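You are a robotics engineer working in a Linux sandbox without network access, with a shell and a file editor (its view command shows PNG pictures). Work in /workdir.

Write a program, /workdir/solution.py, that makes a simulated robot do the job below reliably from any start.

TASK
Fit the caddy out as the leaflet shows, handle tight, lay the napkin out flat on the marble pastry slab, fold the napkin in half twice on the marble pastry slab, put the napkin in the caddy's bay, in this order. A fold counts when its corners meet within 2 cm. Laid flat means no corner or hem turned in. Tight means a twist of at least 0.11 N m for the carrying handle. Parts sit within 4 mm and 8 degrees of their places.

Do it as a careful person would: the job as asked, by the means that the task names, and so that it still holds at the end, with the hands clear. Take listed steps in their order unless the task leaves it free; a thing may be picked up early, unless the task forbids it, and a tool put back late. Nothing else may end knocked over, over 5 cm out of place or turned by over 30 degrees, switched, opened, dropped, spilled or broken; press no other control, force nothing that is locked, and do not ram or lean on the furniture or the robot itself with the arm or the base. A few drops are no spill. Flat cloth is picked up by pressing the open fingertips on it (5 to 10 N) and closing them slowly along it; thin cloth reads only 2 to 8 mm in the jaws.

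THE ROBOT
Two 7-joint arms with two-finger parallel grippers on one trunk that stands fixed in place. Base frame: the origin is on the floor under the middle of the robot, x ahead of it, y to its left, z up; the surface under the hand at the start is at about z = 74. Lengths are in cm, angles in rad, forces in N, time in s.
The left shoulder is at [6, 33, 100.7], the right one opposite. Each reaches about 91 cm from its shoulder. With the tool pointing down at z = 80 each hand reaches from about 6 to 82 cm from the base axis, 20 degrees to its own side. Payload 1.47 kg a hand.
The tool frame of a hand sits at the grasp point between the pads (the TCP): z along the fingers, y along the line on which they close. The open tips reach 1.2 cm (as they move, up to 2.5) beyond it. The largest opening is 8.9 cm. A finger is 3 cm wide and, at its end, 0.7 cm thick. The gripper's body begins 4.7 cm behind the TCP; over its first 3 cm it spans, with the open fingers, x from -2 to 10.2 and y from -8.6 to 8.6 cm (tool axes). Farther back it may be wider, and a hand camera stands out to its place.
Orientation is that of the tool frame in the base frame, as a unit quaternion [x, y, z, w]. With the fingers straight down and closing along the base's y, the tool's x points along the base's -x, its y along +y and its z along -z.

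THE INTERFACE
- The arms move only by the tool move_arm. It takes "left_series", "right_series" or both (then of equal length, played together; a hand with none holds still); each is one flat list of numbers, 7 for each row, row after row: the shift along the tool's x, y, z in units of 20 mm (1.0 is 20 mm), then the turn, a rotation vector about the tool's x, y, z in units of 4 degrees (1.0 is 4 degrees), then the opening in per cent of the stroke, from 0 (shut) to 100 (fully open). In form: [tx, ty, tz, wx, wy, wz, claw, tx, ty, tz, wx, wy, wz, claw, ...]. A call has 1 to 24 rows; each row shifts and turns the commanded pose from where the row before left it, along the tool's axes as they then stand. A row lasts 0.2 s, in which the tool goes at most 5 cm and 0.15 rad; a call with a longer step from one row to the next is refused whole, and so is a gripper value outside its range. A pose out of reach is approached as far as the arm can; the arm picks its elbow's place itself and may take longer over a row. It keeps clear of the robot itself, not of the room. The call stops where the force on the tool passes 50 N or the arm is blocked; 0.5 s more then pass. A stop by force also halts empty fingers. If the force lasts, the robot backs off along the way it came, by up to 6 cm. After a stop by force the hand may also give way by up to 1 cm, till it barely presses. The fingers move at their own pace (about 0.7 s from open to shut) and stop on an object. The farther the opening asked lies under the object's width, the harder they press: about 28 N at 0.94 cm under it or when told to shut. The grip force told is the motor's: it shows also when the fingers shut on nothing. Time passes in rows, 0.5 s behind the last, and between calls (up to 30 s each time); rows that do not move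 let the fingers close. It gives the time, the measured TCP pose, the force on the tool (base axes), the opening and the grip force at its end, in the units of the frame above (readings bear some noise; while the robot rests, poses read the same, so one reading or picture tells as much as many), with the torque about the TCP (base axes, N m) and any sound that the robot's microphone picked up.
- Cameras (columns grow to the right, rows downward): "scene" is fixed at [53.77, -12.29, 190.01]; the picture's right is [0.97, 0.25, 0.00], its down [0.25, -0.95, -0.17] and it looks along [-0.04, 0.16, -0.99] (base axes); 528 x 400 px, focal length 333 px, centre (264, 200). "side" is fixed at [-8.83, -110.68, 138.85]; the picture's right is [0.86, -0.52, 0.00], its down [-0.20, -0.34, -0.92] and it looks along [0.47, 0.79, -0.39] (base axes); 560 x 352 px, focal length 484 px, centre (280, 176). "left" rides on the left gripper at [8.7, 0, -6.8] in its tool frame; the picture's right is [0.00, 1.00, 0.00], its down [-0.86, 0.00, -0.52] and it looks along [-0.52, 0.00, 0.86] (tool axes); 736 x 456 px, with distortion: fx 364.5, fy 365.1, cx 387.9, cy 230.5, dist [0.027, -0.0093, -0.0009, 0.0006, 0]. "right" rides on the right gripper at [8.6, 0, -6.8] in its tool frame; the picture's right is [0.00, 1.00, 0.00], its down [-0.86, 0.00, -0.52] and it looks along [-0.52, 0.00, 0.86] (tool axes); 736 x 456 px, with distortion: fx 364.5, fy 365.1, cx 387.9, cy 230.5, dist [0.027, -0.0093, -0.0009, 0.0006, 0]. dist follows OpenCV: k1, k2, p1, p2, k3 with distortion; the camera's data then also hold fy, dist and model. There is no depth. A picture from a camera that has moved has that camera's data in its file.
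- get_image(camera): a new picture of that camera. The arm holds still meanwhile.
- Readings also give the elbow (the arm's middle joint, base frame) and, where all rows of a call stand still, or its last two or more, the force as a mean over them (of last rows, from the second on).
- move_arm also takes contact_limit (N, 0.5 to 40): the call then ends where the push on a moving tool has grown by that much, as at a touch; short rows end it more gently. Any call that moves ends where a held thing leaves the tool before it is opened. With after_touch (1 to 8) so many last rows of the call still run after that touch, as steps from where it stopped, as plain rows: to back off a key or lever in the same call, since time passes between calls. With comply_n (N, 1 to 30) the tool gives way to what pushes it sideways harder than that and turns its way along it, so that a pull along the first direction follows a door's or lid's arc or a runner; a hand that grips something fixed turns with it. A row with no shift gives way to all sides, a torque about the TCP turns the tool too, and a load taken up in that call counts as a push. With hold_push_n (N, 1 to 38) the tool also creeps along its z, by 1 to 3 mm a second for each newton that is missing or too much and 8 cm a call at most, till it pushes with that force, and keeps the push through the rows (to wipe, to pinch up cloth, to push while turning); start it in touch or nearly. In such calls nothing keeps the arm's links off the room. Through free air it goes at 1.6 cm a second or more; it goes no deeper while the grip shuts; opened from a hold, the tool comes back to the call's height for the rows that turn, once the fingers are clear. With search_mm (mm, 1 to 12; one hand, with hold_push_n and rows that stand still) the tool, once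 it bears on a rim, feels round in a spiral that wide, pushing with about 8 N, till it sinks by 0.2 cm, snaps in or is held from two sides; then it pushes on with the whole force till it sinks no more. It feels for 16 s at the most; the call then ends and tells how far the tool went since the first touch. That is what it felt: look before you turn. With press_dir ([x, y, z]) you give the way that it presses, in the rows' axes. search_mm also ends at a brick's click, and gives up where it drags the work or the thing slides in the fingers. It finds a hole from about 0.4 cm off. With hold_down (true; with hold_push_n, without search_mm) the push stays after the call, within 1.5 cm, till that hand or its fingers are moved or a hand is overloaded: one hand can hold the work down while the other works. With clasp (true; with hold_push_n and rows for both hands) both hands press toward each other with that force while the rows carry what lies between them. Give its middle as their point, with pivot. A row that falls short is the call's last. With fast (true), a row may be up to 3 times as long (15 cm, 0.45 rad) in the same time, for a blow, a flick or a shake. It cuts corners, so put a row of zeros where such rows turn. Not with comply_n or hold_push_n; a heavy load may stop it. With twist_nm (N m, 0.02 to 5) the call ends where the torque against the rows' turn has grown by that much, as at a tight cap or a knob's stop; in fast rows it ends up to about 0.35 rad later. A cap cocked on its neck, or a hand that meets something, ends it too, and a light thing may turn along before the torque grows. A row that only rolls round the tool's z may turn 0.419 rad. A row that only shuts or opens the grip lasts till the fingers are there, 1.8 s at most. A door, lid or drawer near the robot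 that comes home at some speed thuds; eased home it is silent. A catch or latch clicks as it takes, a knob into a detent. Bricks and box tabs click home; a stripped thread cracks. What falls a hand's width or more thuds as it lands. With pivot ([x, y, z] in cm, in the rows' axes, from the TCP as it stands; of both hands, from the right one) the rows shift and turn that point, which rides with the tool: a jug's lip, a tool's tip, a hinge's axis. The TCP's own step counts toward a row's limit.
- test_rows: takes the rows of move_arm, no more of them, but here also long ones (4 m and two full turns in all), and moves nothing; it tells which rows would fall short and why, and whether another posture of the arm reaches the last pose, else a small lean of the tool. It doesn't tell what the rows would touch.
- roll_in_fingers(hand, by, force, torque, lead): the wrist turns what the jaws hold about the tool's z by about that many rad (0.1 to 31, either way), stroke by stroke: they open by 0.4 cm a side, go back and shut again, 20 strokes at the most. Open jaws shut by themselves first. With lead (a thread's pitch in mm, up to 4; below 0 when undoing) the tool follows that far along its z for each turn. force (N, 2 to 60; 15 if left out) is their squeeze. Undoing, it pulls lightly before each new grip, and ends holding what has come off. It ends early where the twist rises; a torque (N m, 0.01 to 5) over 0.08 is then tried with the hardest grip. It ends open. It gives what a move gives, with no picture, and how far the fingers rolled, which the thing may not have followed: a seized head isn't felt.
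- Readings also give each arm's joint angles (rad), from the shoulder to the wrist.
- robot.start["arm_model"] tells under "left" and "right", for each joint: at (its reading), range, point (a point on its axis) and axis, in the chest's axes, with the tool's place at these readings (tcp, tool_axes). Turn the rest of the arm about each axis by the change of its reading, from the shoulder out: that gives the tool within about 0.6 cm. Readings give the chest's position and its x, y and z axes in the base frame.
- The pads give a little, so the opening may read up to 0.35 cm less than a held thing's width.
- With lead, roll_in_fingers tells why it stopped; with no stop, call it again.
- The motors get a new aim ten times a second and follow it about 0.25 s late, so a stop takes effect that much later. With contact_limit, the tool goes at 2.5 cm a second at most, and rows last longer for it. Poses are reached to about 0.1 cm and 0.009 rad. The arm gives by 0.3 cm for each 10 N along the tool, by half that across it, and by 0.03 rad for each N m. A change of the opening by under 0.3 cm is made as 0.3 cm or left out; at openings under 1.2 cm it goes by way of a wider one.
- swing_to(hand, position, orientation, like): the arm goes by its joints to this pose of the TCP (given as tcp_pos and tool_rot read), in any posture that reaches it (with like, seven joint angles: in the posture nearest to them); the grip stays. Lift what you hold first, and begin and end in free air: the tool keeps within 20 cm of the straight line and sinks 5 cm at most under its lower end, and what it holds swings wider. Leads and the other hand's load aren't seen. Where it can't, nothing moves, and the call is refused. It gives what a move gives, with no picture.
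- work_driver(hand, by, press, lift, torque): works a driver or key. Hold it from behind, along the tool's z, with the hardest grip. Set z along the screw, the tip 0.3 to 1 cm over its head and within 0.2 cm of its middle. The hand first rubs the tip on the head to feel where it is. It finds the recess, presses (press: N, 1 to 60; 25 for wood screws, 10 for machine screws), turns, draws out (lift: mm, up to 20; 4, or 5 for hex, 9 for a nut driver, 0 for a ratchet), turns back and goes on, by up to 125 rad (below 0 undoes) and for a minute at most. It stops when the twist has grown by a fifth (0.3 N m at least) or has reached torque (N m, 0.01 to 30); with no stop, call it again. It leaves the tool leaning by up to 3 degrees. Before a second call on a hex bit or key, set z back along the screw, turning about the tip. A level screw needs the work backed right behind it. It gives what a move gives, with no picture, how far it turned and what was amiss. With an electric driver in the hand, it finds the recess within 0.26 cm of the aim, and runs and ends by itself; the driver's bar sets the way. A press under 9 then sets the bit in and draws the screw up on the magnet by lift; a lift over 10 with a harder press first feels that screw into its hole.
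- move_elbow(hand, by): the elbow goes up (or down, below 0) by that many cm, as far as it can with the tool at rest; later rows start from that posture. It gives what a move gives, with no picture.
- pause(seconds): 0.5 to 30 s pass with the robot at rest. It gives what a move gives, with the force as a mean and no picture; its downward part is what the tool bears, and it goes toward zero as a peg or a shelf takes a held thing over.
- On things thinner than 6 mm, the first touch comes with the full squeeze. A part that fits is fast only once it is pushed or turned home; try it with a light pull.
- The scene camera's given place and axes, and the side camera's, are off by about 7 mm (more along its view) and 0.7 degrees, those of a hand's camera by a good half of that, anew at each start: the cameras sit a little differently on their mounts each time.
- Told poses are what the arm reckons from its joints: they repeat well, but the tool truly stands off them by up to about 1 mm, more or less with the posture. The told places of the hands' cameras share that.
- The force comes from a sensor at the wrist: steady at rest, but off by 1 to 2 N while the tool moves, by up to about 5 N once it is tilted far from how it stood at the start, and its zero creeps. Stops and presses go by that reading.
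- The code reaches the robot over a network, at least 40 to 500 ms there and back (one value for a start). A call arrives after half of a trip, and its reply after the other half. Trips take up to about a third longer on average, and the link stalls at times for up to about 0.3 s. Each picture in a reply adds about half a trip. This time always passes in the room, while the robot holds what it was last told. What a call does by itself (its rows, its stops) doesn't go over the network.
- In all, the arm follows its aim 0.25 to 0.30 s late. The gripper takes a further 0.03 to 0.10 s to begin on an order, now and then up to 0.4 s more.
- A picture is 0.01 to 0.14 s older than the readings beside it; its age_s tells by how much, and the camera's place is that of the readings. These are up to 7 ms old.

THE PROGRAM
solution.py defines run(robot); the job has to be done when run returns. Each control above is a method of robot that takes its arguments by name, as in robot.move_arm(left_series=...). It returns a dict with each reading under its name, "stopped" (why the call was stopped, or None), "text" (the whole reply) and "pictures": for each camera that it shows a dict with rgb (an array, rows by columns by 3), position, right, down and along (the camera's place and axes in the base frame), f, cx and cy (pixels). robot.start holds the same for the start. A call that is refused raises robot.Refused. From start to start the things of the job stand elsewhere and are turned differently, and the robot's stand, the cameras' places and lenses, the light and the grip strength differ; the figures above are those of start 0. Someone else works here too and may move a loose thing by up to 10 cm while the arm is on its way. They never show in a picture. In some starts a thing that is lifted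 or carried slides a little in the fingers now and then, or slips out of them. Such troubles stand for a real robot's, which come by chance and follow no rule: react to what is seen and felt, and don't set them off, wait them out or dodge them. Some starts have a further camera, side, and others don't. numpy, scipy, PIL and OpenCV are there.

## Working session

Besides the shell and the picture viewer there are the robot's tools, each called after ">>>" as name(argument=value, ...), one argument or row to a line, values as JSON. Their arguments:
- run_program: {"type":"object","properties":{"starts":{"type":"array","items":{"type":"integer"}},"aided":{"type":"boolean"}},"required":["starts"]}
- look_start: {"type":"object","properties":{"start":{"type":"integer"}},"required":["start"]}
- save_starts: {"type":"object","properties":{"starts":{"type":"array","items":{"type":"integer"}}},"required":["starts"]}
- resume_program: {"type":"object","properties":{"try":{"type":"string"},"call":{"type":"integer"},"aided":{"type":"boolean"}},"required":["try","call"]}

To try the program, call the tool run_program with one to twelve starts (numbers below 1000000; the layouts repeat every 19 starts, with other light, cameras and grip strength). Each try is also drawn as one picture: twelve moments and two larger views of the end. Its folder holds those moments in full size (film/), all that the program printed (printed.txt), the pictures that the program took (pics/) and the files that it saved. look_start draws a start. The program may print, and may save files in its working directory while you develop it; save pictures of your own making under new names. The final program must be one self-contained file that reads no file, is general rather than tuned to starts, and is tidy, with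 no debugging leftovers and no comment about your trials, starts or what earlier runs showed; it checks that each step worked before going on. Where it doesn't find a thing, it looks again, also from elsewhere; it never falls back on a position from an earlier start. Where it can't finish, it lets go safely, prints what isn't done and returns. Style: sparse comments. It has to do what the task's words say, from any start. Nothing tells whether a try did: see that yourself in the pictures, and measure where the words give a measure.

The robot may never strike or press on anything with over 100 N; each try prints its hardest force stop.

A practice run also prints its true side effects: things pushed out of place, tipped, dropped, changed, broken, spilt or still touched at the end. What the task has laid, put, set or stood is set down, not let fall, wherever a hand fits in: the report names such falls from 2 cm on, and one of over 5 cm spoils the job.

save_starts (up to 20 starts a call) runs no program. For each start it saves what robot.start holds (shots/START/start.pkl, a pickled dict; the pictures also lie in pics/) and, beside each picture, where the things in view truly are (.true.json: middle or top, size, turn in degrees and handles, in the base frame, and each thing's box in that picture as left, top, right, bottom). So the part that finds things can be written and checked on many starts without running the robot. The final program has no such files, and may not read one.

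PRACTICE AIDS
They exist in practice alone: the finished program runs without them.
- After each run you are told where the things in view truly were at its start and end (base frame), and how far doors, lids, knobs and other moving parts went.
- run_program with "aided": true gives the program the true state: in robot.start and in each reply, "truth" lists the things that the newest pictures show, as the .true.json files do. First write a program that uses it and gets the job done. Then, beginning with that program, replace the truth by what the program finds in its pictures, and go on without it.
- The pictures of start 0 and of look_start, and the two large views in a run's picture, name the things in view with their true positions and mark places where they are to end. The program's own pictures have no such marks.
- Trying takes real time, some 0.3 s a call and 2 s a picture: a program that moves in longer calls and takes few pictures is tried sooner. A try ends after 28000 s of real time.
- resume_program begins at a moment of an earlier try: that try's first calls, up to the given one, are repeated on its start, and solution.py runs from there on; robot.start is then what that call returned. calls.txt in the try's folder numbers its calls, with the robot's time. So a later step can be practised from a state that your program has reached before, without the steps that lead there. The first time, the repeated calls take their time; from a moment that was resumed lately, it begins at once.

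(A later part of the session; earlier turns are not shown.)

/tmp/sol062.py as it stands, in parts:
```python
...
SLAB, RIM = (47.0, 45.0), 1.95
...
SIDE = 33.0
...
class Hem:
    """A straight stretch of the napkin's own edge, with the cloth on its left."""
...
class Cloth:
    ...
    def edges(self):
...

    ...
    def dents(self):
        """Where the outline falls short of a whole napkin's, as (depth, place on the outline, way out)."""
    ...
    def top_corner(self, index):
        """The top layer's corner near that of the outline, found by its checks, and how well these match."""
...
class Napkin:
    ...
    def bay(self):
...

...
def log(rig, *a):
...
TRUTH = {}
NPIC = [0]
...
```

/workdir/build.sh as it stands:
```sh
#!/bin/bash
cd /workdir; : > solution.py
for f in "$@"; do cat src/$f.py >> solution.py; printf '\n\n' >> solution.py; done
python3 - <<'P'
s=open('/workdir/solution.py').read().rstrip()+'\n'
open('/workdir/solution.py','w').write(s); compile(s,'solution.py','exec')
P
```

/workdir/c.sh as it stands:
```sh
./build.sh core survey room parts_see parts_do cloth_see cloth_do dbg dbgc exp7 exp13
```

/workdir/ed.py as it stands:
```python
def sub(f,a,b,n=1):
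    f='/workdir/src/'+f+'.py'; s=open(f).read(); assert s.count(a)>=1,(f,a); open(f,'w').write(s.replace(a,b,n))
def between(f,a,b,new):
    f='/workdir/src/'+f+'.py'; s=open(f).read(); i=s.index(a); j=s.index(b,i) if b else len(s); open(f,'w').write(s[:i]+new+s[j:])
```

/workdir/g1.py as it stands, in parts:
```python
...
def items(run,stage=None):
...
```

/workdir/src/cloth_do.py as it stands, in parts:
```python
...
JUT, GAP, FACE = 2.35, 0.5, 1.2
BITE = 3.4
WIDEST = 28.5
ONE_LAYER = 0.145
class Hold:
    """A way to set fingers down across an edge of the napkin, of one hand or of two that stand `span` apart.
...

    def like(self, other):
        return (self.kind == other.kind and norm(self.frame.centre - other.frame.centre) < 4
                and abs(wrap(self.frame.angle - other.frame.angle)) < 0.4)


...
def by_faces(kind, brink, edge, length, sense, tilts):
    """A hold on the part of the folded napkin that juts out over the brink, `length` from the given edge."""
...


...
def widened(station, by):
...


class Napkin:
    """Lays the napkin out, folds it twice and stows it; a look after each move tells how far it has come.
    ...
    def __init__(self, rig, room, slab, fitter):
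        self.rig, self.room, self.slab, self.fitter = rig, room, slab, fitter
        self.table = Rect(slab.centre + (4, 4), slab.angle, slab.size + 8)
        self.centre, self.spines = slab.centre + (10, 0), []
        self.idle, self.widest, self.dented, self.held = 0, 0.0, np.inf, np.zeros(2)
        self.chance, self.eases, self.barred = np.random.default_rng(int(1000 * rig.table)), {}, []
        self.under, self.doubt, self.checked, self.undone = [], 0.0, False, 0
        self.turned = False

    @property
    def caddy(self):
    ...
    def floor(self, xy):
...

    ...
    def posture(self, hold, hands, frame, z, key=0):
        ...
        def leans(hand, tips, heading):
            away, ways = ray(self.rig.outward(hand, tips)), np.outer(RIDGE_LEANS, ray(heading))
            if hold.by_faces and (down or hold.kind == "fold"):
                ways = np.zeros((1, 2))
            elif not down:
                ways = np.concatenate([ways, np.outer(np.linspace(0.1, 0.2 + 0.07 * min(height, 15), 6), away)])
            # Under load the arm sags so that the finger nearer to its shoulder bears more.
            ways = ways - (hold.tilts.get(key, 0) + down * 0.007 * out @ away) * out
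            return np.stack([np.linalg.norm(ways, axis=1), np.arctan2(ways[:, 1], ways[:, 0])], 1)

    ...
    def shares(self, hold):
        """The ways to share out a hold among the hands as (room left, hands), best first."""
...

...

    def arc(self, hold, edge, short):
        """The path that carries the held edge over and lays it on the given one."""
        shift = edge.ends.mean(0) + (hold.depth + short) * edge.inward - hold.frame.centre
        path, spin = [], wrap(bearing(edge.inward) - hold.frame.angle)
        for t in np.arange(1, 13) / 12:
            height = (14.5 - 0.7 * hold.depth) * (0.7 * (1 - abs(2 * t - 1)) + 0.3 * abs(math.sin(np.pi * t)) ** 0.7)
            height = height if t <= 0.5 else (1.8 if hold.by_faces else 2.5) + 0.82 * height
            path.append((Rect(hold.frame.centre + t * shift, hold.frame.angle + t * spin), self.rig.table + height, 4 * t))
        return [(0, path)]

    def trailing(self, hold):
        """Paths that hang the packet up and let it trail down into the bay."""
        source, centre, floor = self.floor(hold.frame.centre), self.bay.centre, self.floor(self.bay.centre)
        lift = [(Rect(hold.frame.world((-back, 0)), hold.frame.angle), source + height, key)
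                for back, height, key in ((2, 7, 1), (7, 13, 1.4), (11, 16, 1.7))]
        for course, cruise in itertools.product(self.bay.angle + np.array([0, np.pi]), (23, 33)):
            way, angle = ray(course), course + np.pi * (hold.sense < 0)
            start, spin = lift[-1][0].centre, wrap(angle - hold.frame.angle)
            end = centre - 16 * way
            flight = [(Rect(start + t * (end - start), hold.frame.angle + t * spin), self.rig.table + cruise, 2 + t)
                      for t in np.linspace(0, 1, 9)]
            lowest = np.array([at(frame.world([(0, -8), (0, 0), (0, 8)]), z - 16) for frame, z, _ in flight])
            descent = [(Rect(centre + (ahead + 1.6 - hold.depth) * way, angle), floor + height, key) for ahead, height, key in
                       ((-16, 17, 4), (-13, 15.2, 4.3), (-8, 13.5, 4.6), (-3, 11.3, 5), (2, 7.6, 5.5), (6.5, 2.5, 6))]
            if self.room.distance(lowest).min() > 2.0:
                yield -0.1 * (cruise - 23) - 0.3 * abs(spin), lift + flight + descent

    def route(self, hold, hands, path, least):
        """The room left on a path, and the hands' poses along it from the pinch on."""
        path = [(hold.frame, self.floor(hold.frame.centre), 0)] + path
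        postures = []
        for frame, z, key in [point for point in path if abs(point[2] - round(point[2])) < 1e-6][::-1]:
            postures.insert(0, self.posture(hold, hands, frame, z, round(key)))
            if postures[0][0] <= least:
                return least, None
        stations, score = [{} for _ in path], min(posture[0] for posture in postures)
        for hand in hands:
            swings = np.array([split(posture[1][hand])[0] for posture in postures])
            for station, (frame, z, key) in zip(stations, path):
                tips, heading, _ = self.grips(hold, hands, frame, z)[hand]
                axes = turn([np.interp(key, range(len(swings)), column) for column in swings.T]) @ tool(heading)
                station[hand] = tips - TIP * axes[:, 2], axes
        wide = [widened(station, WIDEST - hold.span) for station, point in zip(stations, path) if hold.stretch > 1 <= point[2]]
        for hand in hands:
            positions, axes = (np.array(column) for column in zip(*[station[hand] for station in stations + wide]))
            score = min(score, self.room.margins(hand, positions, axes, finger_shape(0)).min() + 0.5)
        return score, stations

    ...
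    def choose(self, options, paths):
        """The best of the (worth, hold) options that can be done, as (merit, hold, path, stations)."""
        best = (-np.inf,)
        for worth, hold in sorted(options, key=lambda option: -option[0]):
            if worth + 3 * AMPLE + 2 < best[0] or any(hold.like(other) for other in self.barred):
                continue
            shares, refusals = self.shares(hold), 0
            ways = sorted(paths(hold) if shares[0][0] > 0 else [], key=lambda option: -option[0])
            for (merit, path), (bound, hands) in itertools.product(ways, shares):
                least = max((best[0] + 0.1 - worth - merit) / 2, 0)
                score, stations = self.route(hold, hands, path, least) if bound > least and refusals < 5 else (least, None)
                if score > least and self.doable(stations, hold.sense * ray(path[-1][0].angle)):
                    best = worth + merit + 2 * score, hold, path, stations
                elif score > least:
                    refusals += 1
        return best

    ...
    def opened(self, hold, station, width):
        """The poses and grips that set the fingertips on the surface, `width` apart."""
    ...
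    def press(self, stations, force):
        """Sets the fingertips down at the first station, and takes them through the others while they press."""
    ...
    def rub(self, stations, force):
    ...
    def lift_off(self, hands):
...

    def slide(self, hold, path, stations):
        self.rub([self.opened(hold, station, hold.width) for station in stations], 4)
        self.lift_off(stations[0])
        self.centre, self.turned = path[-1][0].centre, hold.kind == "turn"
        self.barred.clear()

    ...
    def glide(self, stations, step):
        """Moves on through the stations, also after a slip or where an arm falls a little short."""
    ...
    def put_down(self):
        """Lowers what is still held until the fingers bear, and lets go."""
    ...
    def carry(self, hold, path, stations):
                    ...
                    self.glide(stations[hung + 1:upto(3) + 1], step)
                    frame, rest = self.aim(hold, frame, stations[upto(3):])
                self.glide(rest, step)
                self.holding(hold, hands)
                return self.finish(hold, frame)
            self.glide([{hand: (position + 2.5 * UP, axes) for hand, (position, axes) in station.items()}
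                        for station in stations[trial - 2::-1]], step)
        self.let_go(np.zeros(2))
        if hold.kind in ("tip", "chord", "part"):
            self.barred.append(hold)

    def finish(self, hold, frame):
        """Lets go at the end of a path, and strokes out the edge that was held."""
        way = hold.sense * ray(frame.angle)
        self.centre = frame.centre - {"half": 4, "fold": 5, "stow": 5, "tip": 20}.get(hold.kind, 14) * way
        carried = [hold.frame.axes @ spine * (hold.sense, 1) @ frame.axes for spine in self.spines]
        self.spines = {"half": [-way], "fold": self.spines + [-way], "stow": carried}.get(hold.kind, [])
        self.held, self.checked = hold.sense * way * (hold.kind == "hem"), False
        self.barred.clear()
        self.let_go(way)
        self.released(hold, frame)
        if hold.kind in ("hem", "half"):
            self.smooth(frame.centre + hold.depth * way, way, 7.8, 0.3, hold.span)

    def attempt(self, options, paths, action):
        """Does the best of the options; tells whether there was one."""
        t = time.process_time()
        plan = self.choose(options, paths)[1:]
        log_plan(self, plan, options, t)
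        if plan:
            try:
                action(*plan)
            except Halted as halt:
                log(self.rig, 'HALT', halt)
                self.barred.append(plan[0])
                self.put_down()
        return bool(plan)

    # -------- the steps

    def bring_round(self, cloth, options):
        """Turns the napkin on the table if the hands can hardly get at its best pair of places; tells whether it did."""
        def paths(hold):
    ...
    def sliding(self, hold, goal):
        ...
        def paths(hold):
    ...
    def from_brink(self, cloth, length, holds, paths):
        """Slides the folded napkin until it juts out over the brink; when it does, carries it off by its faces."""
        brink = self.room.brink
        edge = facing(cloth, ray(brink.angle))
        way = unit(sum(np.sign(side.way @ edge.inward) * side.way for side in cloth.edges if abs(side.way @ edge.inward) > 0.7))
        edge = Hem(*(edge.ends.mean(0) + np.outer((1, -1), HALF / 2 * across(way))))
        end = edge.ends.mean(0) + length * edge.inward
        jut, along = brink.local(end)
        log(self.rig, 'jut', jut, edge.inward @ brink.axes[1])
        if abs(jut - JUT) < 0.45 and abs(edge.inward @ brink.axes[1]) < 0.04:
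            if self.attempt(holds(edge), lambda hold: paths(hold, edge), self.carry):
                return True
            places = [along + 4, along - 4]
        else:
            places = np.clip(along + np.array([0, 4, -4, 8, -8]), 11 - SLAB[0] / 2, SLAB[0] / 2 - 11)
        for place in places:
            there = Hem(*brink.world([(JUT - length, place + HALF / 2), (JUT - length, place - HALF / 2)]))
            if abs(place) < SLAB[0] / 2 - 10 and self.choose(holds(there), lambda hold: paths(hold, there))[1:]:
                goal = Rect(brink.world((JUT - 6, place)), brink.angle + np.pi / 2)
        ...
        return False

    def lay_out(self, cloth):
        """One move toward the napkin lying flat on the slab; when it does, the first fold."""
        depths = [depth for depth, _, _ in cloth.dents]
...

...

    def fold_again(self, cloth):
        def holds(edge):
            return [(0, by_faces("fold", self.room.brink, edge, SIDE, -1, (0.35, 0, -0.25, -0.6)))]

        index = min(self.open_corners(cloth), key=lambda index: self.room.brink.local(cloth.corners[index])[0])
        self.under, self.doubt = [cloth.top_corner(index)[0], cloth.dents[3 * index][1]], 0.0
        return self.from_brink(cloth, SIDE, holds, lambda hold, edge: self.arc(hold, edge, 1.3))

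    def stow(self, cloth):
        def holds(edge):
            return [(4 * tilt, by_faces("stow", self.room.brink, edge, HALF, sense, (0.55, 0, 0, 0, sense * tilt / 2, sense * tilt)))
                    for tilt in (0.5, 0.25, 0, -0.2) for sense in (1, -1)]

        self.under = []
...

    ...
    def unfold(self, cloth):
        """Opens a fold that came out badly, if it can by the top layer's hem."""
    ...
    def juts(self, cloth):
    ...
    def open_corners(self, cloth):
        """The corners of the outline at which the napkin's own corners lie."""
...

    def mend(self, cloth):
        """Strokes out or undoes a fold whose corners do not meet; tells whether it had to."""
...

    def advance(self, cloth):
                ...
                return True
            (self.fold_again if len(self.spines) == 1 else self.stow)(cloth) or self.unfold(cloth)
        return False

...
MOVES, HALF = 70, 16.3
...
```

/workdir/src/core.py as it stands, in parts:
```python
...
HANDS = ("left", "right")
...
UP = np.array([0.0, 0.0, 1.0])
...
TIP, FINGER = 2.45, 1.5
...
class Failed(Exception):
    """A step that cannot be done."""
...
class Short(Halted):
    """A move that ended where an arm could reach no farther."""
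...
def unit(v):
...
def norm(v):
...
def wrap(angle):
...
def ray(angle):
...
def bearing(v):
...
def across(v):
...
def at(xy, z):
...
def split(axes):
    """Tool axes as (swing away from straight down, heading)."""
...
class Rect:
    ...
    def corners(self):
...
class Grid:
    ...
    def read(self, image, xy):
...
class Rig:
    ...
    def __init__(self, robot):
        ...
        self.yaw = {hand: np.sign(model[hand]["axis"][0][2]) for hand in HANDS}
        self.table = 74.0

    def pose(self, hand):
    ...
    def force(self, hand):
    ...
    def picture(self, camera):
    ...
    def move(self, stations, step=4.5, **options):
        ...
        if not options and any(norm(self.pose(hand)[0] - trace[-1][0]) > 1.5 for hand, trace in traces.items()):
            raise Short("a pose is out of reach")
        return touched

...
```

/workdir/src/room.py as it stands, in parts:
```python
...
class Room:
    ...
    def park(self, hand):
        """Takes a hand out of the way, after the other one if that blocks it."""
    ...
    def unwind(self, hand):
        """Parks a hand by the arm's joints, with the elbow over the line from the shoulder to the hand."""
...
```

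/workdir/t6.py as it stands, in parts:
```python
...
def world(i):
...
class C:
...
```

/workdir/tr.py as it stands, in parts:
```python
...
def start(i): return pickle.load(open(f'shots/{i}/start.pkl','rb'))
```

```bash
cd /workdir; cp src/cloth_do.py src/cloth_do_064.py; cp src/core.py src/core_064.py
python - <<'E'
from ed import *
sub('core',"        self.table = 74.0\n","        self.table, self.shortfalls = 74.0, 0\n")
sub('core',"""            raise Short("a pose is out of reach")""","""            self.shortfalls += 1
            raise Short("a pose is out of reach")""")
sub('cloth_do',"""    def like(self, other):
        return (self.kind == other.kind and norm(self.frame.centre - other.frame.centre) < 4
                and abs(wrap(self.frame.angle - other.frame.angle)) < 0.4)
""","""    def barred_by(self, misses):
        count = sum(self.kind == other.kind and alike(self.frame, other.frame, 4) for other in misses)
        return count > (self.kind not in ("tip", "chord", "part"))


def alike(first, second, reach):
    return norm(first.centre - second.centre) < reach and abs(wrap(first.angle - second.angle)) < 0.4
""")
sub('cloth_do',"any(hold.like(other) for other in self.barred)","hold.barred_by(self.barred)")
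sub('cloth_do',"""            ways = sorted(paths(hold) if shares[0][0] > 0 else [], key=lambda option: -option[0])
""","""            ways = [(merit - 5 * sum(alike(path[-1][0], goal, 7) for goal in self.awkward), path)
                    for merit, path in (paths(hold) if shares[0][0] > 0 else [])]
            ways.sort(key=lambda way: -way[0])
""")
sub('cloth_do',"""        if hold.kind in ("tip", "chord", "part"):
            self.barred.append(hold)
""","""        self.barred.append(hold)
""")
sub('cloth_do',"""        if plan:
            try:
                action(*plan)
            except Halted as halt:
                log(self.rig, 'HALT', halt)
                self.barred.append(plan[0])
                self.put_down()
        return bool(plan)
""","""        if plan:
            (hold, path, _), shortfalls = plan, self.rig.shortfalls
            try:
                action(*plan)
            except Halted as halt:
                log(self.rig, 'HALT', halt)
                self.barred += [hold] if isinstance(halt, Short) else [hold, hold]
                self.put_down()
            if self.rig.shortfalls > shortfalls:
                self.awkward.append(path[-1][0])
        return bool(plan)
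""")
sub('cloth_do',"""        self.turned = False

    @property""","""        self.turned, self.fresh, self.awkward, self.bulge = False, False, [], 0.0

    @property""")
sub('cloth_do',"""            if hold.by_faces and (down or hold.kind == "fold"):""","""            if hold.kind in ("fold", "touch") or hold.by_faces and down:""")
sub('cloth_do',"""        wide = [widened(station, WIDEST - hold.span) for station, point in zip(stations, path) if hold.stretch > 1 <= point[2]]
        for hand in hands:
            positions, axes = (np.array(column) for column in zip(*[station[hand] for station in stations + wide]))
""","""        extra = [widened(station, WIDEST - hold.span) for station, point in zip(stations, path) if hold.stretch > 1 <= point[2]]
        if hold.by_faces:
            extra = [{hand: (position + at(5 * ray(hold.frame.angle), 0), axes) for hand, (position, axes) in stations[0].items()}]
        for hand in hands:
            positions, axes = (np.array(column) for column in zip(*[station[hand] for station in stations + extra]))
""")
between('cloth_do','    def arc(self','    def trailing(self','''    def arc(self, hold, edge):
        """The path that carries the held edge over and lowers it onto the given one."""
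        shift = edge.ends.mean(0) + (hold.depth + 1.3) * edge.inward - hold.frame.centre
        spin = wrap(bearing(edge.inward) - hold.frame.angle)
        heights = (3.1, 5.5, 7.8, 10.0, 11.9, 13.4, 11.6, 10.0, 8.3, 6.8, 5.4, 3.4)
        path = [(Rect(hold.frame.centre + t * shift, hold.frame.angle + t * spin), self.rig.table + height, min(4 * t, 3.9))
                for t, height in zip(np.arange(1, 13) / 12, heights)]
        return [(0, path + [(path[-1][0], self.rig.table + 1.8, 4)])]

''')
sub('cloth_do','''    def slide(self, hold, path, stations):''','''    def feel(self, hold, path, stations):
        """Notes how much higher the shut fingertips come to rest at the end of the path than at its start."""
        (hand,), (first, last) = stations[0], (self.opened(hold, station, 0) for station in stations)
        self.rub([first] * 3, 7)
        height = self.rig.pose(hand)[0][2]
        tilt = self.rig.pose(hand)[1][:2, 2] @ hold.frame.axes.T; force = self.rig.force(hand)[2]
        self.glide([{hand: (station[hand][0] + 1.4 * UP,)} for station in (first, last)], 2)
        self.press([last] * 3, 7)
        self.bulge = self.rig.pose(hand)[0][2] - height
        log(self.rig, 'FEEL', hand, self.bulge, height - self.floor(hold.frame.centre) - TIP, 100 * tilt, 100 * self.rig.pose(hand)[1][:2, 2] @ hold.frame.axes.T, force, self.rig.force(hand)[2])
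        self.lift_off(first)

    def slide(self, hold, path, stations):''')
sub('cloth_do','''        self.held, self.checked = hold.sense * way * (hold.kind == "hem"), False''','''        self.held, self.checked, self.fresh = hold.sense * way * (hold.kind == "hem"), False, False''')
between('cloth_do','        if abs(jut - JUT) < 0.45 and','    def lay_out','''        if (abs(jut - JUT) < 0.45 and abs(edge.inward @ brink.axes[1]) < 0.04
                and self.attempt(holds(edge), lambda hold: paths(hold, edge), self.carry)):
            return True
        for place in np.clip(along + np.array([0, 4, -4, 8, -8]), 11 - SLAB[0] / 2, SLAB[0] / 2 - 11):
            there = Hem(*brink.world([(JUT - length, place + HALF / 2), (JUT - length, place - HALF / 2)]))
            if self.choose(holds(there), lambda hold: paths(hold, there))[1:]:
                # Cloth that hangs over the brink skews if it is slid along it.
                skews = self.juts(cloth) and abs(place - along) > 1.5
                goal = Rect(brink.world((-8.5, along) if skews else (JUT - 6, place)), brink.angle + np.pi / 2)
                hold = Hold("slide", end - 6 * edge.inward, across(edge.inward), 2.0, 4.0, False, 0)
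                return self.attempt([(0, hold)], lambda hold: [(0, self.sliding(hold, goal))], self.slide)
        return False

''')
between('cloth_do','    def fold_again','    def stow','''    def fold_again(self, cloth):
        """The hold lies nearer to the loose corners than to the stiffer spine, so that they do not droop."""
        def aside(edge):
            return Hem(*(edge.ends - math.copysign(OFF_CENTRE, edge.way @ self.spines[0]) * edge.way))

        def holds(edge):
            return [(0, by_faces("fold", self.room.brink, aside(edge), SIDE, -1, (0.35, 0, -0.25, -0.6)))]

        index = min(self.open_corners(cloth), key=lambda index: self.room.brink.local(cloth.corners[index])[0])
        self.under, self.doubt = [cloth.top_corner(index)[0], cloth.dents[3 * index][1]], 0.0
        return self.from_brink(cloth, SIDE, holds, lambda hold, edge: self.arc(hold, aside(edge)))

''')
sub('cloth_do','''    def mend(self, cloth):''','''    def lump(self, cloth, index):
        """How much thicker the napkin feels at a corner than farther in, as where a hidden layer is turned under."""
        out, self.bulge = -unit(cloth.edges[index].inward + cloth.edges[index - 1].inward), 0.0
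        end = Rect(cloth.corners[index] - 2.0 * out, bearing(out))
        self.attempt([(0, Hold("touch", cloth.corners[index], out, 8.0, 0.0, False, 0))],
                     lambda hold: [(0, [(end, self.floor(end.centre), 1)])], self.feel)
        return self.bulge

    def start_afresh(self):
        """Straightens the arms and forgets the holds that failed, once in each stage; tells whether it did."""
        fresh, self.fresh = self.fresh, True
        self.barred.clear()
        for hand in HANDS * (not fresh):
            self.room.park(hand)
            self.room.unwind(hand)
        return not fresh

    def mend(self, cloth):''')
sub('cloth_do',"(self.fold_again if len(self.spines) == 1 else self.stow)(cloth) or self.unfold(cloth)","(self.fold_again if len(self.spines) == 1 else self.stow)(cloth) or self.start_afresh() or self.unfold(cloth)")
sub('cloth_do',"BITE = 3.4\n","BITE, OFF_CENTRE = 3.4, 2.8\n")
E
cat > src/exp16.py <<'E'
def corners_now(self):
    return np.array(TRUTH['napkin']['own_corners'])
def local_q(self, cloth, index):
    q = corners_now(self); place = cloth.corners[index]; R = np.array([cloth.edges[index].way, -cloth.edges[index - 1].way])
    if abs(R[0] @ self.spines[-1]) < 0.7: R = R[::-1]
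    q = q[np.argsort(np.linalg.norm(q[:, :2] - place, axis=1))[:2 * len(self.spines)]]; q = q[np.argsort(-q[:, 2])]
    return max(norm(a - b) for a, b in itertools.combinations(q, 2)), np.round(at((q[:, :2] - place) @ R.T, q[:, 2] - 74), 1), R
def seen_gap(self, cloth, index, est, corners, match):
    if 'napkin' not in TRUTH: return log(self.rig, 'GAP', NPIC[0], len(self.spines), est, est)
    gap, q, R = local_q(self, cloth, index)
    log(self.rig, 'GAP', NPIC[0], len(self.spines), gap, est, 'm', match, 'doubt', self.doubt, 'seen', np.round((np.array(corners) - cloth.corners[index]) @ R.T, 1), 'q', q)
    if TRUTH_DECIDES:
        self.lump(cloth, index); self.rig.picture('scene')
        log(self.rig, 'FELT', len(self.spines), self.bulge, *local_q(self, cloth, index)[:2])
        return 1.0 if gap < 3.2 + 1.5 * (len(self.spines) - 1) else gap
Napkin.seen_gap = seen_gap
ORDER = [None]
def seen_hem(self, seam):
    if 'napkin' not in TRUTH: return
    q = corners_now(self); order = np.argsort(q[:, 2]); local = seam.local(q)
    ORDER[0] = [i for pair in (order[:2], order[2:]) for i in sorted(pair, key=lambda i: local[i, 1])]
    log(self.rig, 'HEM', NPIC[0], seam.centre, np.degrees(seam.angle), np.round(at(local, q[:, 2] - 74)[ORDER[0]], 1))
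Napkin.seen_hem = seen_hem
def released(self, hold, frame):
    if hold.kind in ('half', 'fold') and 'napkin' in TRUTH:
        self.rig.picture('right')
        q = corners_now(self)
        local = at(Rect(frame.world((hold.sense * hold.depth, 0)), frame.angle + np.pi * (hold.sense < 0)).local(q), q[:, 2] - 74)
        local = local[ORDER[0]] if ORDER[0] is not None else local
        log(self.rig, 'RELEASED', NPIC[0], hold.kind, hold.sense, OFF_CENTRE, np.round(local, 1))
Napkin.released = released
_advance = Napkin.advance
def advance(self, cloth):
    global OFF_CENTRE
    if TRUTH_DECIDES: OFF_CENTRE = (2.3, 3.4)[int(os.getcwd().rstrip('/').split('start')[-1]) % 2 if 'start' in os.getcwd() else int(1000 * self.rig.robot.start['right_tcp_pos'][0]) // 10 % 2]
    if self.rig.state['time_s'] > CAP + 90 * len(self.spines): raise Failed('time cap')
    return _advance(self, cloth)
Napkin.advance = advance
import os
CAP, TRUTH_DECIDES = 520, True
E
echo './build.sh core survey room parts_see parts_do cloth_see cloth_do dbg dbgc exp7 exp16' > c.sh; ./c.sh; cat t6.py; python3 -c "
import numpy as np,math
for t in np.arange(1,13)/12:
    h=(14.5-0.7*1.5)*(0.7*(1-abs(2*t-1))+0.3*abs(math.sin(np.pi*t))**0.7); print(round(h if t<=.5 else 1.8+.82*h,1),end=' ')"
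```

```text
"""dry run of flat -> fold -> fold -> stow for layouts"""
import sys,os,time; from tr import *; from fake import Fake
src=open('solution.py').read(); os.chdir('/tmp'); ns={}; exec(compile(src,'solution.py','exec'),ns); globals().update(ns); os.chdir('/workdir')
Fake.test_rows=lambda s,**k: dict(text='ok')
def world(i):
    T=truth(i); rob=Fake(start(i)); rob.thick=0.4; rig=Rig(rob); room=Room(rig); ns['LOG']=open(os.devnull,'w'); slab=Rect(T['marble pastry slab']['top'],0,SLAB); c=T['table caddy']
    L=T.get('caddy leaflet',dict(centre=np.array(c['centre'][:2])+(30,8),yaw=-90))
    for level in range(1,5): room.add(f"leaflet {level}", Rect(L['centre'], np.radians(L['yaw']+90), (LEAFLET[0] * (1.25 - level / 4), LEAFLET[1])), 74+ LEAFLET_HEIGHT * level / 4, 0.3)
    room.brink=Rect(slab.world((0,-24.3)),-np.pi/2)
    rig.move([{h:rig.parked(h) for h in HANDS}])
    f=Fitter.__new__(Fitter); f.rig,f.room,f.slab,f.hand,f.places,f.seated,f.top=rig,room,slab,'left',{},set(SHAPES),76.8; f.note_caddy(Rect(c['centre'],np.radians(c['yaw']),CADDY))
    f.find_caddy=lambda:None
    return Napkin(rig,room,slab,f)
ns['trailing_hem']=lambda v,seam,z,slab: (Hem(*seam.world([(1,-16),(1.5,17)])),0.3); Napkin.released=lambda *a: None; Rig.look=lambda *a: None
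class C:
    def __init__(s,r): s.shape=r; s.edges=edges_of(r); s.centre=r.centre; s.corners=s.outline=r.corners(); s.top_corner=lambda i:(s.corners[i],0.9); s.dents=[(0,c,unit(c-r.centre)) for c in s.corners for _ in range(3)]
if __name__=='__main__':
  for i in map(int,sys.argv[1:]):
    nap=world(i); slab=nap.slab; out=[]; t0=time.time(); P=[]
    def lp(self,plan,options,t):
        P.append(plan)
        if not plan: out.append('NONE'); return
        hold,path,st=plan
        if hold.kind=='stroke': out.append('s'+''.join(h[0] for h in st[0])); return
        m=min(nap.room.margins(h,np.array([s[h][0] for s in st]),np.array([s[h][1] for s in st]),finger_shape(0)).min() for h in st[0])
        out.append('%s %s %d>%d m%.1f l%.2f/%.2f/%.2f %.0fs'%(hold.kind,''.join(h[0] for h in st[0]),np.degrees(wrap(hold.frame.angle)),np.degrees(wrap(path[-1][0].angle+np.pi*(hold.sense<0))),m,*[max(norm(split(r)[0]) for _,r in s.values()) for s in (st[0],st[-min(6,len(st))],st[-1])],time.process_time()-t))
    ns['log_plan']=lp
    if i==0: nap.shake_off()
    nap.attempt([(0,by_chord(slab.centre+(-8,9),slab.centre+(3,-4),slab.centre+(3,3),s)) for s in (1,-1)],nap.lays,nap.carry)
    nap.attempt([(0,by_hem(h,s)) for h in edges_of(Rect(slab.centre+(-3,3),0.1,(33,33))) for s in (1,-1)],nap.lays,nap.carry)
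    if 1:
        hold,path,_=[p for p in P if p and p[0].kind=='hem'][-1]; g=path[-1][0]; sh=Rect(g.world(hold.outline.mean(0)),g.angle,(33,33)); out.append(str((sh.centre-slab.centre).round(1)))
        if nap.fold(C(sh)):
            hold,path,_=[p for p in P if p and p[0].kind=='half'][-1]; g=path[-1][0]; sh=Rect(g.world((hold.depth-8.25,0)),g.angle,(16.5,33)); out.append(str((sh.centre-slab.centre).round(1)))
            if i%2: sp=nap.spines; nap.unfold(C(sh)); nap.spines=sp
            if nap.fold_again(C(sh)):
                g=P[-1][1][-1][0].centre; sh=Rect(g+(0,6-16.5),0,(16.5,33)); sh=Rect(g+(0,16.5-6),0,(16.5,33))
                if nap.fold_again(C(sh)):
                    sh=Rect(sh.centre+(0,8.25),0,(16.5,16.5))

                    for _ in range(1):
                      if nap.stow(C(sh)):
                        g=P[-1][1][-1][0].centre; nap.stow(C(Rect(g+(0,2.15),0,(16.3,16.3)))); g=P[-1][1][-1][0].centre; sh=Rect(g+(0,6.5),0,(16.3,16.3)); out.append(str((sh.centre-slab.centre).round(1)))
    print(i,'caddy',round(np.degrees(nap.caddy.angle)),' | '.join(out),flush=True)
3.1 5.6 7.9 9.9 11.8 13.4 11.5 9.9 8.3 6.4 4.4 1.8 
```

```bash
cd /workdir; python - <<'E'
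s=open('t6.py').read()
s=s.replace("            if i%2: sp=","            [nap.lump(C(sh),k) for k in nap.open_corners(C(sh))]\n            if i%2: sp=")
s=s.replace("                    sh=Rect(sh.centre+(0,8.25),0,(16.5,16.5))\n","                    sh=Rect(sh.centre+(0,8.25),0,(16.5,16.5)); [nap.lump(C(sh),k) for k in nap.open_corners(C(sh))]\n")
s=s.replace("    print(i,'caddy'","    [nap.lump(C(Rect(nap.bay.centre,nap.bay.angle,(16.3,16.3))),k) for k in range(4)]\n    print(i,'caddy'")
open('t6.py','w').write(s)
E
(timeout 500 python t6.py 0 1 2 3 4 5 6 7 8 9 > /tmp/o1.txt 2>&1 &) ; timeout 500 python t6.py 10 11 12 13 14 15 16 17 18 > /tmp/o2.txt 2>&1; sleep 8; cat /tmp/o1.txt /tmp/o2.txt | sed -E 's/^([0-9]+ caddy [-0-9]+).*\| half/\1 half/' | sed -E 's/ l[0-9./]+ / /g' | cut -c1-520
```

```text
0 caddy -173 half lr 0>0 m2.9 0s | slr | [-2. -2.] | touch r -44>-44 m7.0 0s | touch r 44>44 m5.2 0s | slide r 0>0 m7.0 0s | fold r -90>90 m3.6 0s | touch r -45>-45 m7.0 0s | touch r 45>45 m7.0 0s | slide r 0>0 m7.0 0s | stow r -90>-173 m3.5 0s | [-6.4 45.5] | touch l 52>52 m2.2 0s | touch r 142>142 m2.2 0s | touch r -128>-128 m1.1 0s | touch r -38>-38 m0.8 0s
1 caddy 100 half lr 0>0 m3.4 0s | slr | [ 2. -2.] | touch r -44>-44 m7.0 0s | touch r 44>44 m4.7 0s | hem lr 0>0 m6.9 0s | slr | slide r 0>0 m7.0 0s | fold r -90>90 m3.6 0s | touch r -45>-45 m7.0 0s | touch r 45>45 m7.0 0s | slide r 0>0 m7.0 0s | stow r -90>99 m4.5 0s | [-2.5 47.3] | touch r -35>-35 m2.2 0s | touch r 54>54 m2.2 0s | touch r 145>145 m1.0 0s | touch r -125>-125 m0.8 0s
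2 caddy -87 half lr 0>0 m2.2 0s | slr | [ 2. -2.] | touch r -44>-44 m7.0 0s | touch r 44>44 m0.4 0s | slide r 0>0 m7.0 0s | fold r -90>90 m3.6 0s | touch r -45>-45 m7.0 0s | touch r 45>45 m5.8 0s | slide r 0>0 m7.0 0s | stow r -90>93 m5.0 0s | [-9.1 49.6] | touch r 137>137 m2.2 0s | touch r -132>-132 m2.2 0s | touch l -42>-42 m1.0 0s | touch r 47>47 m0.7 0s
3 caddy -173 half rl -180>-180 m3.3 0s | srl | [-6.  0.] | touch l 135>135 m1.0 0s | touch r -135>-135 m7.0 0s | hem rl -180>-180 m5.9 0s | srl | slide r 0>0 m7.0 0s | fold r -90>90 m3.6 0s | touch r 135>135 m7.0 0s | touch r -135>-135 m7.0 0s | slide r 0>0 m7.0 0s | stow r -90>6 m4.8 0s | [-4.  47.1] | touch r 52>52 m2.2 0s | touch r 142>142 m2.2 0s | touch r -128>-128 m1.1 0s | touch r -38>-38 m0.8 0s
4 caddy 1 half rl -180>-180 m3.2 0s | srl | [-6. -2.] | touch r 135>135 m4.5 0s | touch r -135>-135 m7.0 0s | slide r 0>0 m7.0 0s | fold r -90>90 m3.6 0s | touch r 135>135 m7.0 0s | touch r -135>-135 m7.0 0s | slide r 0>0 m7.0 0s | stow r -90>0 m4.9 0s | [ 3.1 39.8] | touch r -134>-134 m2.2 0s | touch r -44>-44 m2.2 0s | touch r 45>45 m1.0 0s | touch l 136>136 m0.8 0s
5 caddy -91 half lr 0>0 m2.0 0s | slr | [-10.   0.] | touch r -44>-44 m7.0 0s | touch r 44>44 m5.6 0s | hem lr 0>90 m5.1 0s | slr | slide r 0>0 m7.0 0s | fold r -90>90 m3.6 0s | touch r -45>-45 m7.0 0s | touch r 45>45 m7.0 0s | slide r 0>0 m7.0 0s | stow r -90>-91 m2.6 0s | [-6.9 39.7] | touch l 134>134 m2.2 0s | touch r -136>-136 m2.2 0s | touch l -45>-45 m1.0 0s | touch l 44>44 m0.8 0s
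6 caddy -86 half rl -90>-180 m3.0 0s | srl | [ 2. -2.] | touch r 135>135 m7.0 0s | touch r -135>-135 m7.0 0s | slide r 0>0 m7.0 0s | fold r -90>90 m3.6 0s | touch r 135>135 m7.0 0s | touch r -135>-135 m7.0 0s | slide r 0>0 m7.0 0s | stow r -90>94 m5.0 0s | [-8.3 52.5] | touch r 139>139 m2.2 0s | touch r -131>-131 m2.2 0s | touch l -40>-40 m1.0 0s | touch r 49>49 m0.7 0s
7 caddy -84 half lr 0>0 m6.0 0s | slr | [2. 0.] | touch r -44>-44 m7.0 0s | touch r 44>44 m5.7 0s | hem lr 0>0 m3.1 0s | slr | slide r 0>0 m7.0 0s | fold r -90>90 m3.6 0s | touch r -45>-45 m7.0 0s | touch r 45>45 m7.0 0s | slide r 0>0 m7.0 0s | stow r -90>95 m4.8 0s | [-5.8 51.3] | touch r 140>140 m2.2 0s | touch r -129>-129 m2.2 0s | touch l -39>-39 m1.0 0s | touch r 50>50 m0.7 0s
8 caddy -90 half rl -180>-180 m6.9 0s | srl | [-6.  0.] | touch r 135>135 m5.4 0s | touch r -135>-135 m7.0 0s | slide r 0>0 m7.0 0s | fold r -90>90 m3.6 0s | touch r 135>135 m7.0 0s | touch r -135>-135 m7.0 0s | slide r 0>0 m7.0 0s | stow r -90>90 m4.9 0s | [-9.  51.8] | touch r 135>135 m2.2 0s | touch r -135>-135 m2.2 0s | touch l -45>-45 m1.0 0s | touch r 45>45 m0.7 0s
10 caddy 20 half rl -180>-180 m3.4 0s | srl | [ 2. -2.] | touch r 135>135 m3.2 0s | touch r -135>-135 m7.0 0s | slide r 0>0 m7.0 0s | fold r -90>90 m3.6 0s | touch r 135>135 m7.0 0s | touch r -135>-135 m7.0 0s | slide r 0>0 m7.0 0s | stow r -90>19 m5.1 0s | [ 2.2 40.6] | touch r -115>-115 m2.2 0s | touch r -24>-24 m2.2 0s | touch r 64>64 m1.0 0s | touch l 155>155 m0.8 0s
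11 caddy -94 half rl -180>-180 m6.9 0s | srl | [-6.  0.] | touch r 135>135 m5.8 0s | touch r -135>-135 m7.0 0s | hem rl -180>-180 m7.0 0s | srl | slide r 0>0 m7.0 0s | fold r -90>90 m3.6 0s | touch r 135>135 m7.0 0s | touch r -135>-135 m7.0 0s | slide r 0>0 m7.0 0s | stow r -90>85 m4.9 0s | [-8.6 52.5] | touch r 131>131 m2.2 0s | touch r -139>-139 m2.2 0s | touch l -49>-49 m1.0 0s | touch r 40>40 m0.7 0s
12 caddy -80 half lr 0>0 m3.7 0s | slr | [2. 0.] | touch r -44>-44 m7.0 0s | touch r 44>44 m4.9 0s | slide r 0>0 m7.0 0s | fold r -90>90 m3.6 0s | touch r -45>-45 m7.0 0s | touch r 45>45 m7.0 0s | slide r 0>0 m7.0 0s | stow r -90>99 m4.9 0s | [-7.8 49.6] | touch r 145>145 m2.2 0s | touch r -125>-125 m2.2 0s | touch l -35>-35 m1.0 0s | touch l 54>54 m0.8 0s
13 caddy -92 half lr 0>0 m5.5 0s | slr | [2. 0.] | touch r -44>-44 m7.0 0s | touch r 44>44 m3.2 0s | hem lr 0>90 m2.9 1s | srl | slide r 0>0 m7.0 0s | fold r -90>90 m3.6 0s | touch r -45>-45 m7.0 0s | touch r 45>45 m7.0 0s | slide r 0>0 m7.0 0s | stow r -90>88 m5.0 0s | [-8.9 50.5] | touch r 132>132 m2.2 0s | touch r -137>-137 m2.2 0s | touch l -47>-47 m1.0 0s | touch r 43>43 m0.7 0s
14 caddy 13 half rl -90>-180 m4.2 0s | srl | [ 2. -2.] | touch r 135>135 m3.5 0s | touch r -135>-135 m7.0 0s | slide r 0>0 m7.0 0s | fold r -90>90 m3.6 0s | touch r 135>135 m7.0 0s | touch r -135>-135 m7.0 0s | slide r 0>0 m7.0 0s | stow r -90>13 m3.3 0s | [ 0.8 38.8] | touch r -122>-122 m2.2 0s | touch r -31>-31 m2.2 0s | touch r 58>58 m1.0 0s | touch l 148>148 m0.8 0s
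15 caddy 94 half rl -180>-180 m3.8 0s | srl | [-10.  -2.] | touch l 135>135 m3.6 0s | touch r -135>-135 m7.0 0s | hem rl -180>-180 m1.4 0s | srl | slide r 0>0 m7.0 0s | fold r -90>90 m3.6 0s | touch r 135>135 m7.0 0s | touch r -135>-135 m7.0 0s | slide r 0>0 m7.0 0s | stow r -90>94 m4.5 0s | [-3.5 46.9] | touch l -41>-41 m2.2 0s | touch l 48>48 m2.2 0s | touch r 139>139 m1.0 0s | touch r -131>-131 m0.8 0s
16 caddy -81 half rl -180>-180 m3.5 0s | srl | [-2.  0.] | touch r 135>135 m5.2 0s | touch r -135>-135 m7.0 0s | slide r 0>0 m7.0 0s | fold r -90>90 m3.6 0s | touch r 135>135 m7.0 0s | touch r -135>-135 m7.0 0s | slide r 0>0 m7.0 0s | stow r -90>-81 m3.5 0s | [-5.9 38.8] | touch r 144>144 m2.2 0s | touch r -126>-126 m2.2 0s | touch l -36>-36 m1.0 0s | touch r 54>54 m0.7 0s
17 caddy -87 half lr 0>0 m4.1 0s | slr | [2. 0.] | touch r -44>-44 m7.0 0s | touch r 44>44 m3.3 0s | hem lr 0>-90 m3.0 0s | srl | slide r 0>0 m7.0 0s | fold r -90>90 m3.6 0s | touch r -45>-45 m7.0 0s | touch r 45>45 m7.0 0s | slide r 0>0 m7.0 0s | stow r -90>93 m3.0 0s | [-8.5 50.2] | touch r 137>137 m2.2 0s | touch r -132>-132 m2.2 0s | touch l -42>-42 m1.0 0s | touch l 47>47 m0.8 0s
18 caddy -90 half rl -180>-180 m6.9 0s | srl | [-6.  0.] | touch r 135>135 m4.7 0s | touch r -135>-135 m7.0 0s | slide r 0>0 m7.0 0s | fold r -90>90 m3.6 0s | touch r 135>135 m7.0 0s | touch r -135>-135 m7.0 0s | slide r 0>0 m7.0 0s | stow r -90>90 m3.4 0s | [-8.9 50.3] | touch r 135>135 m2.2 0s | touch r -135>-135 m2.2 0s | touch l -45>-45 m1.0 0s | touch l 45>45 m0.8 0s
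```

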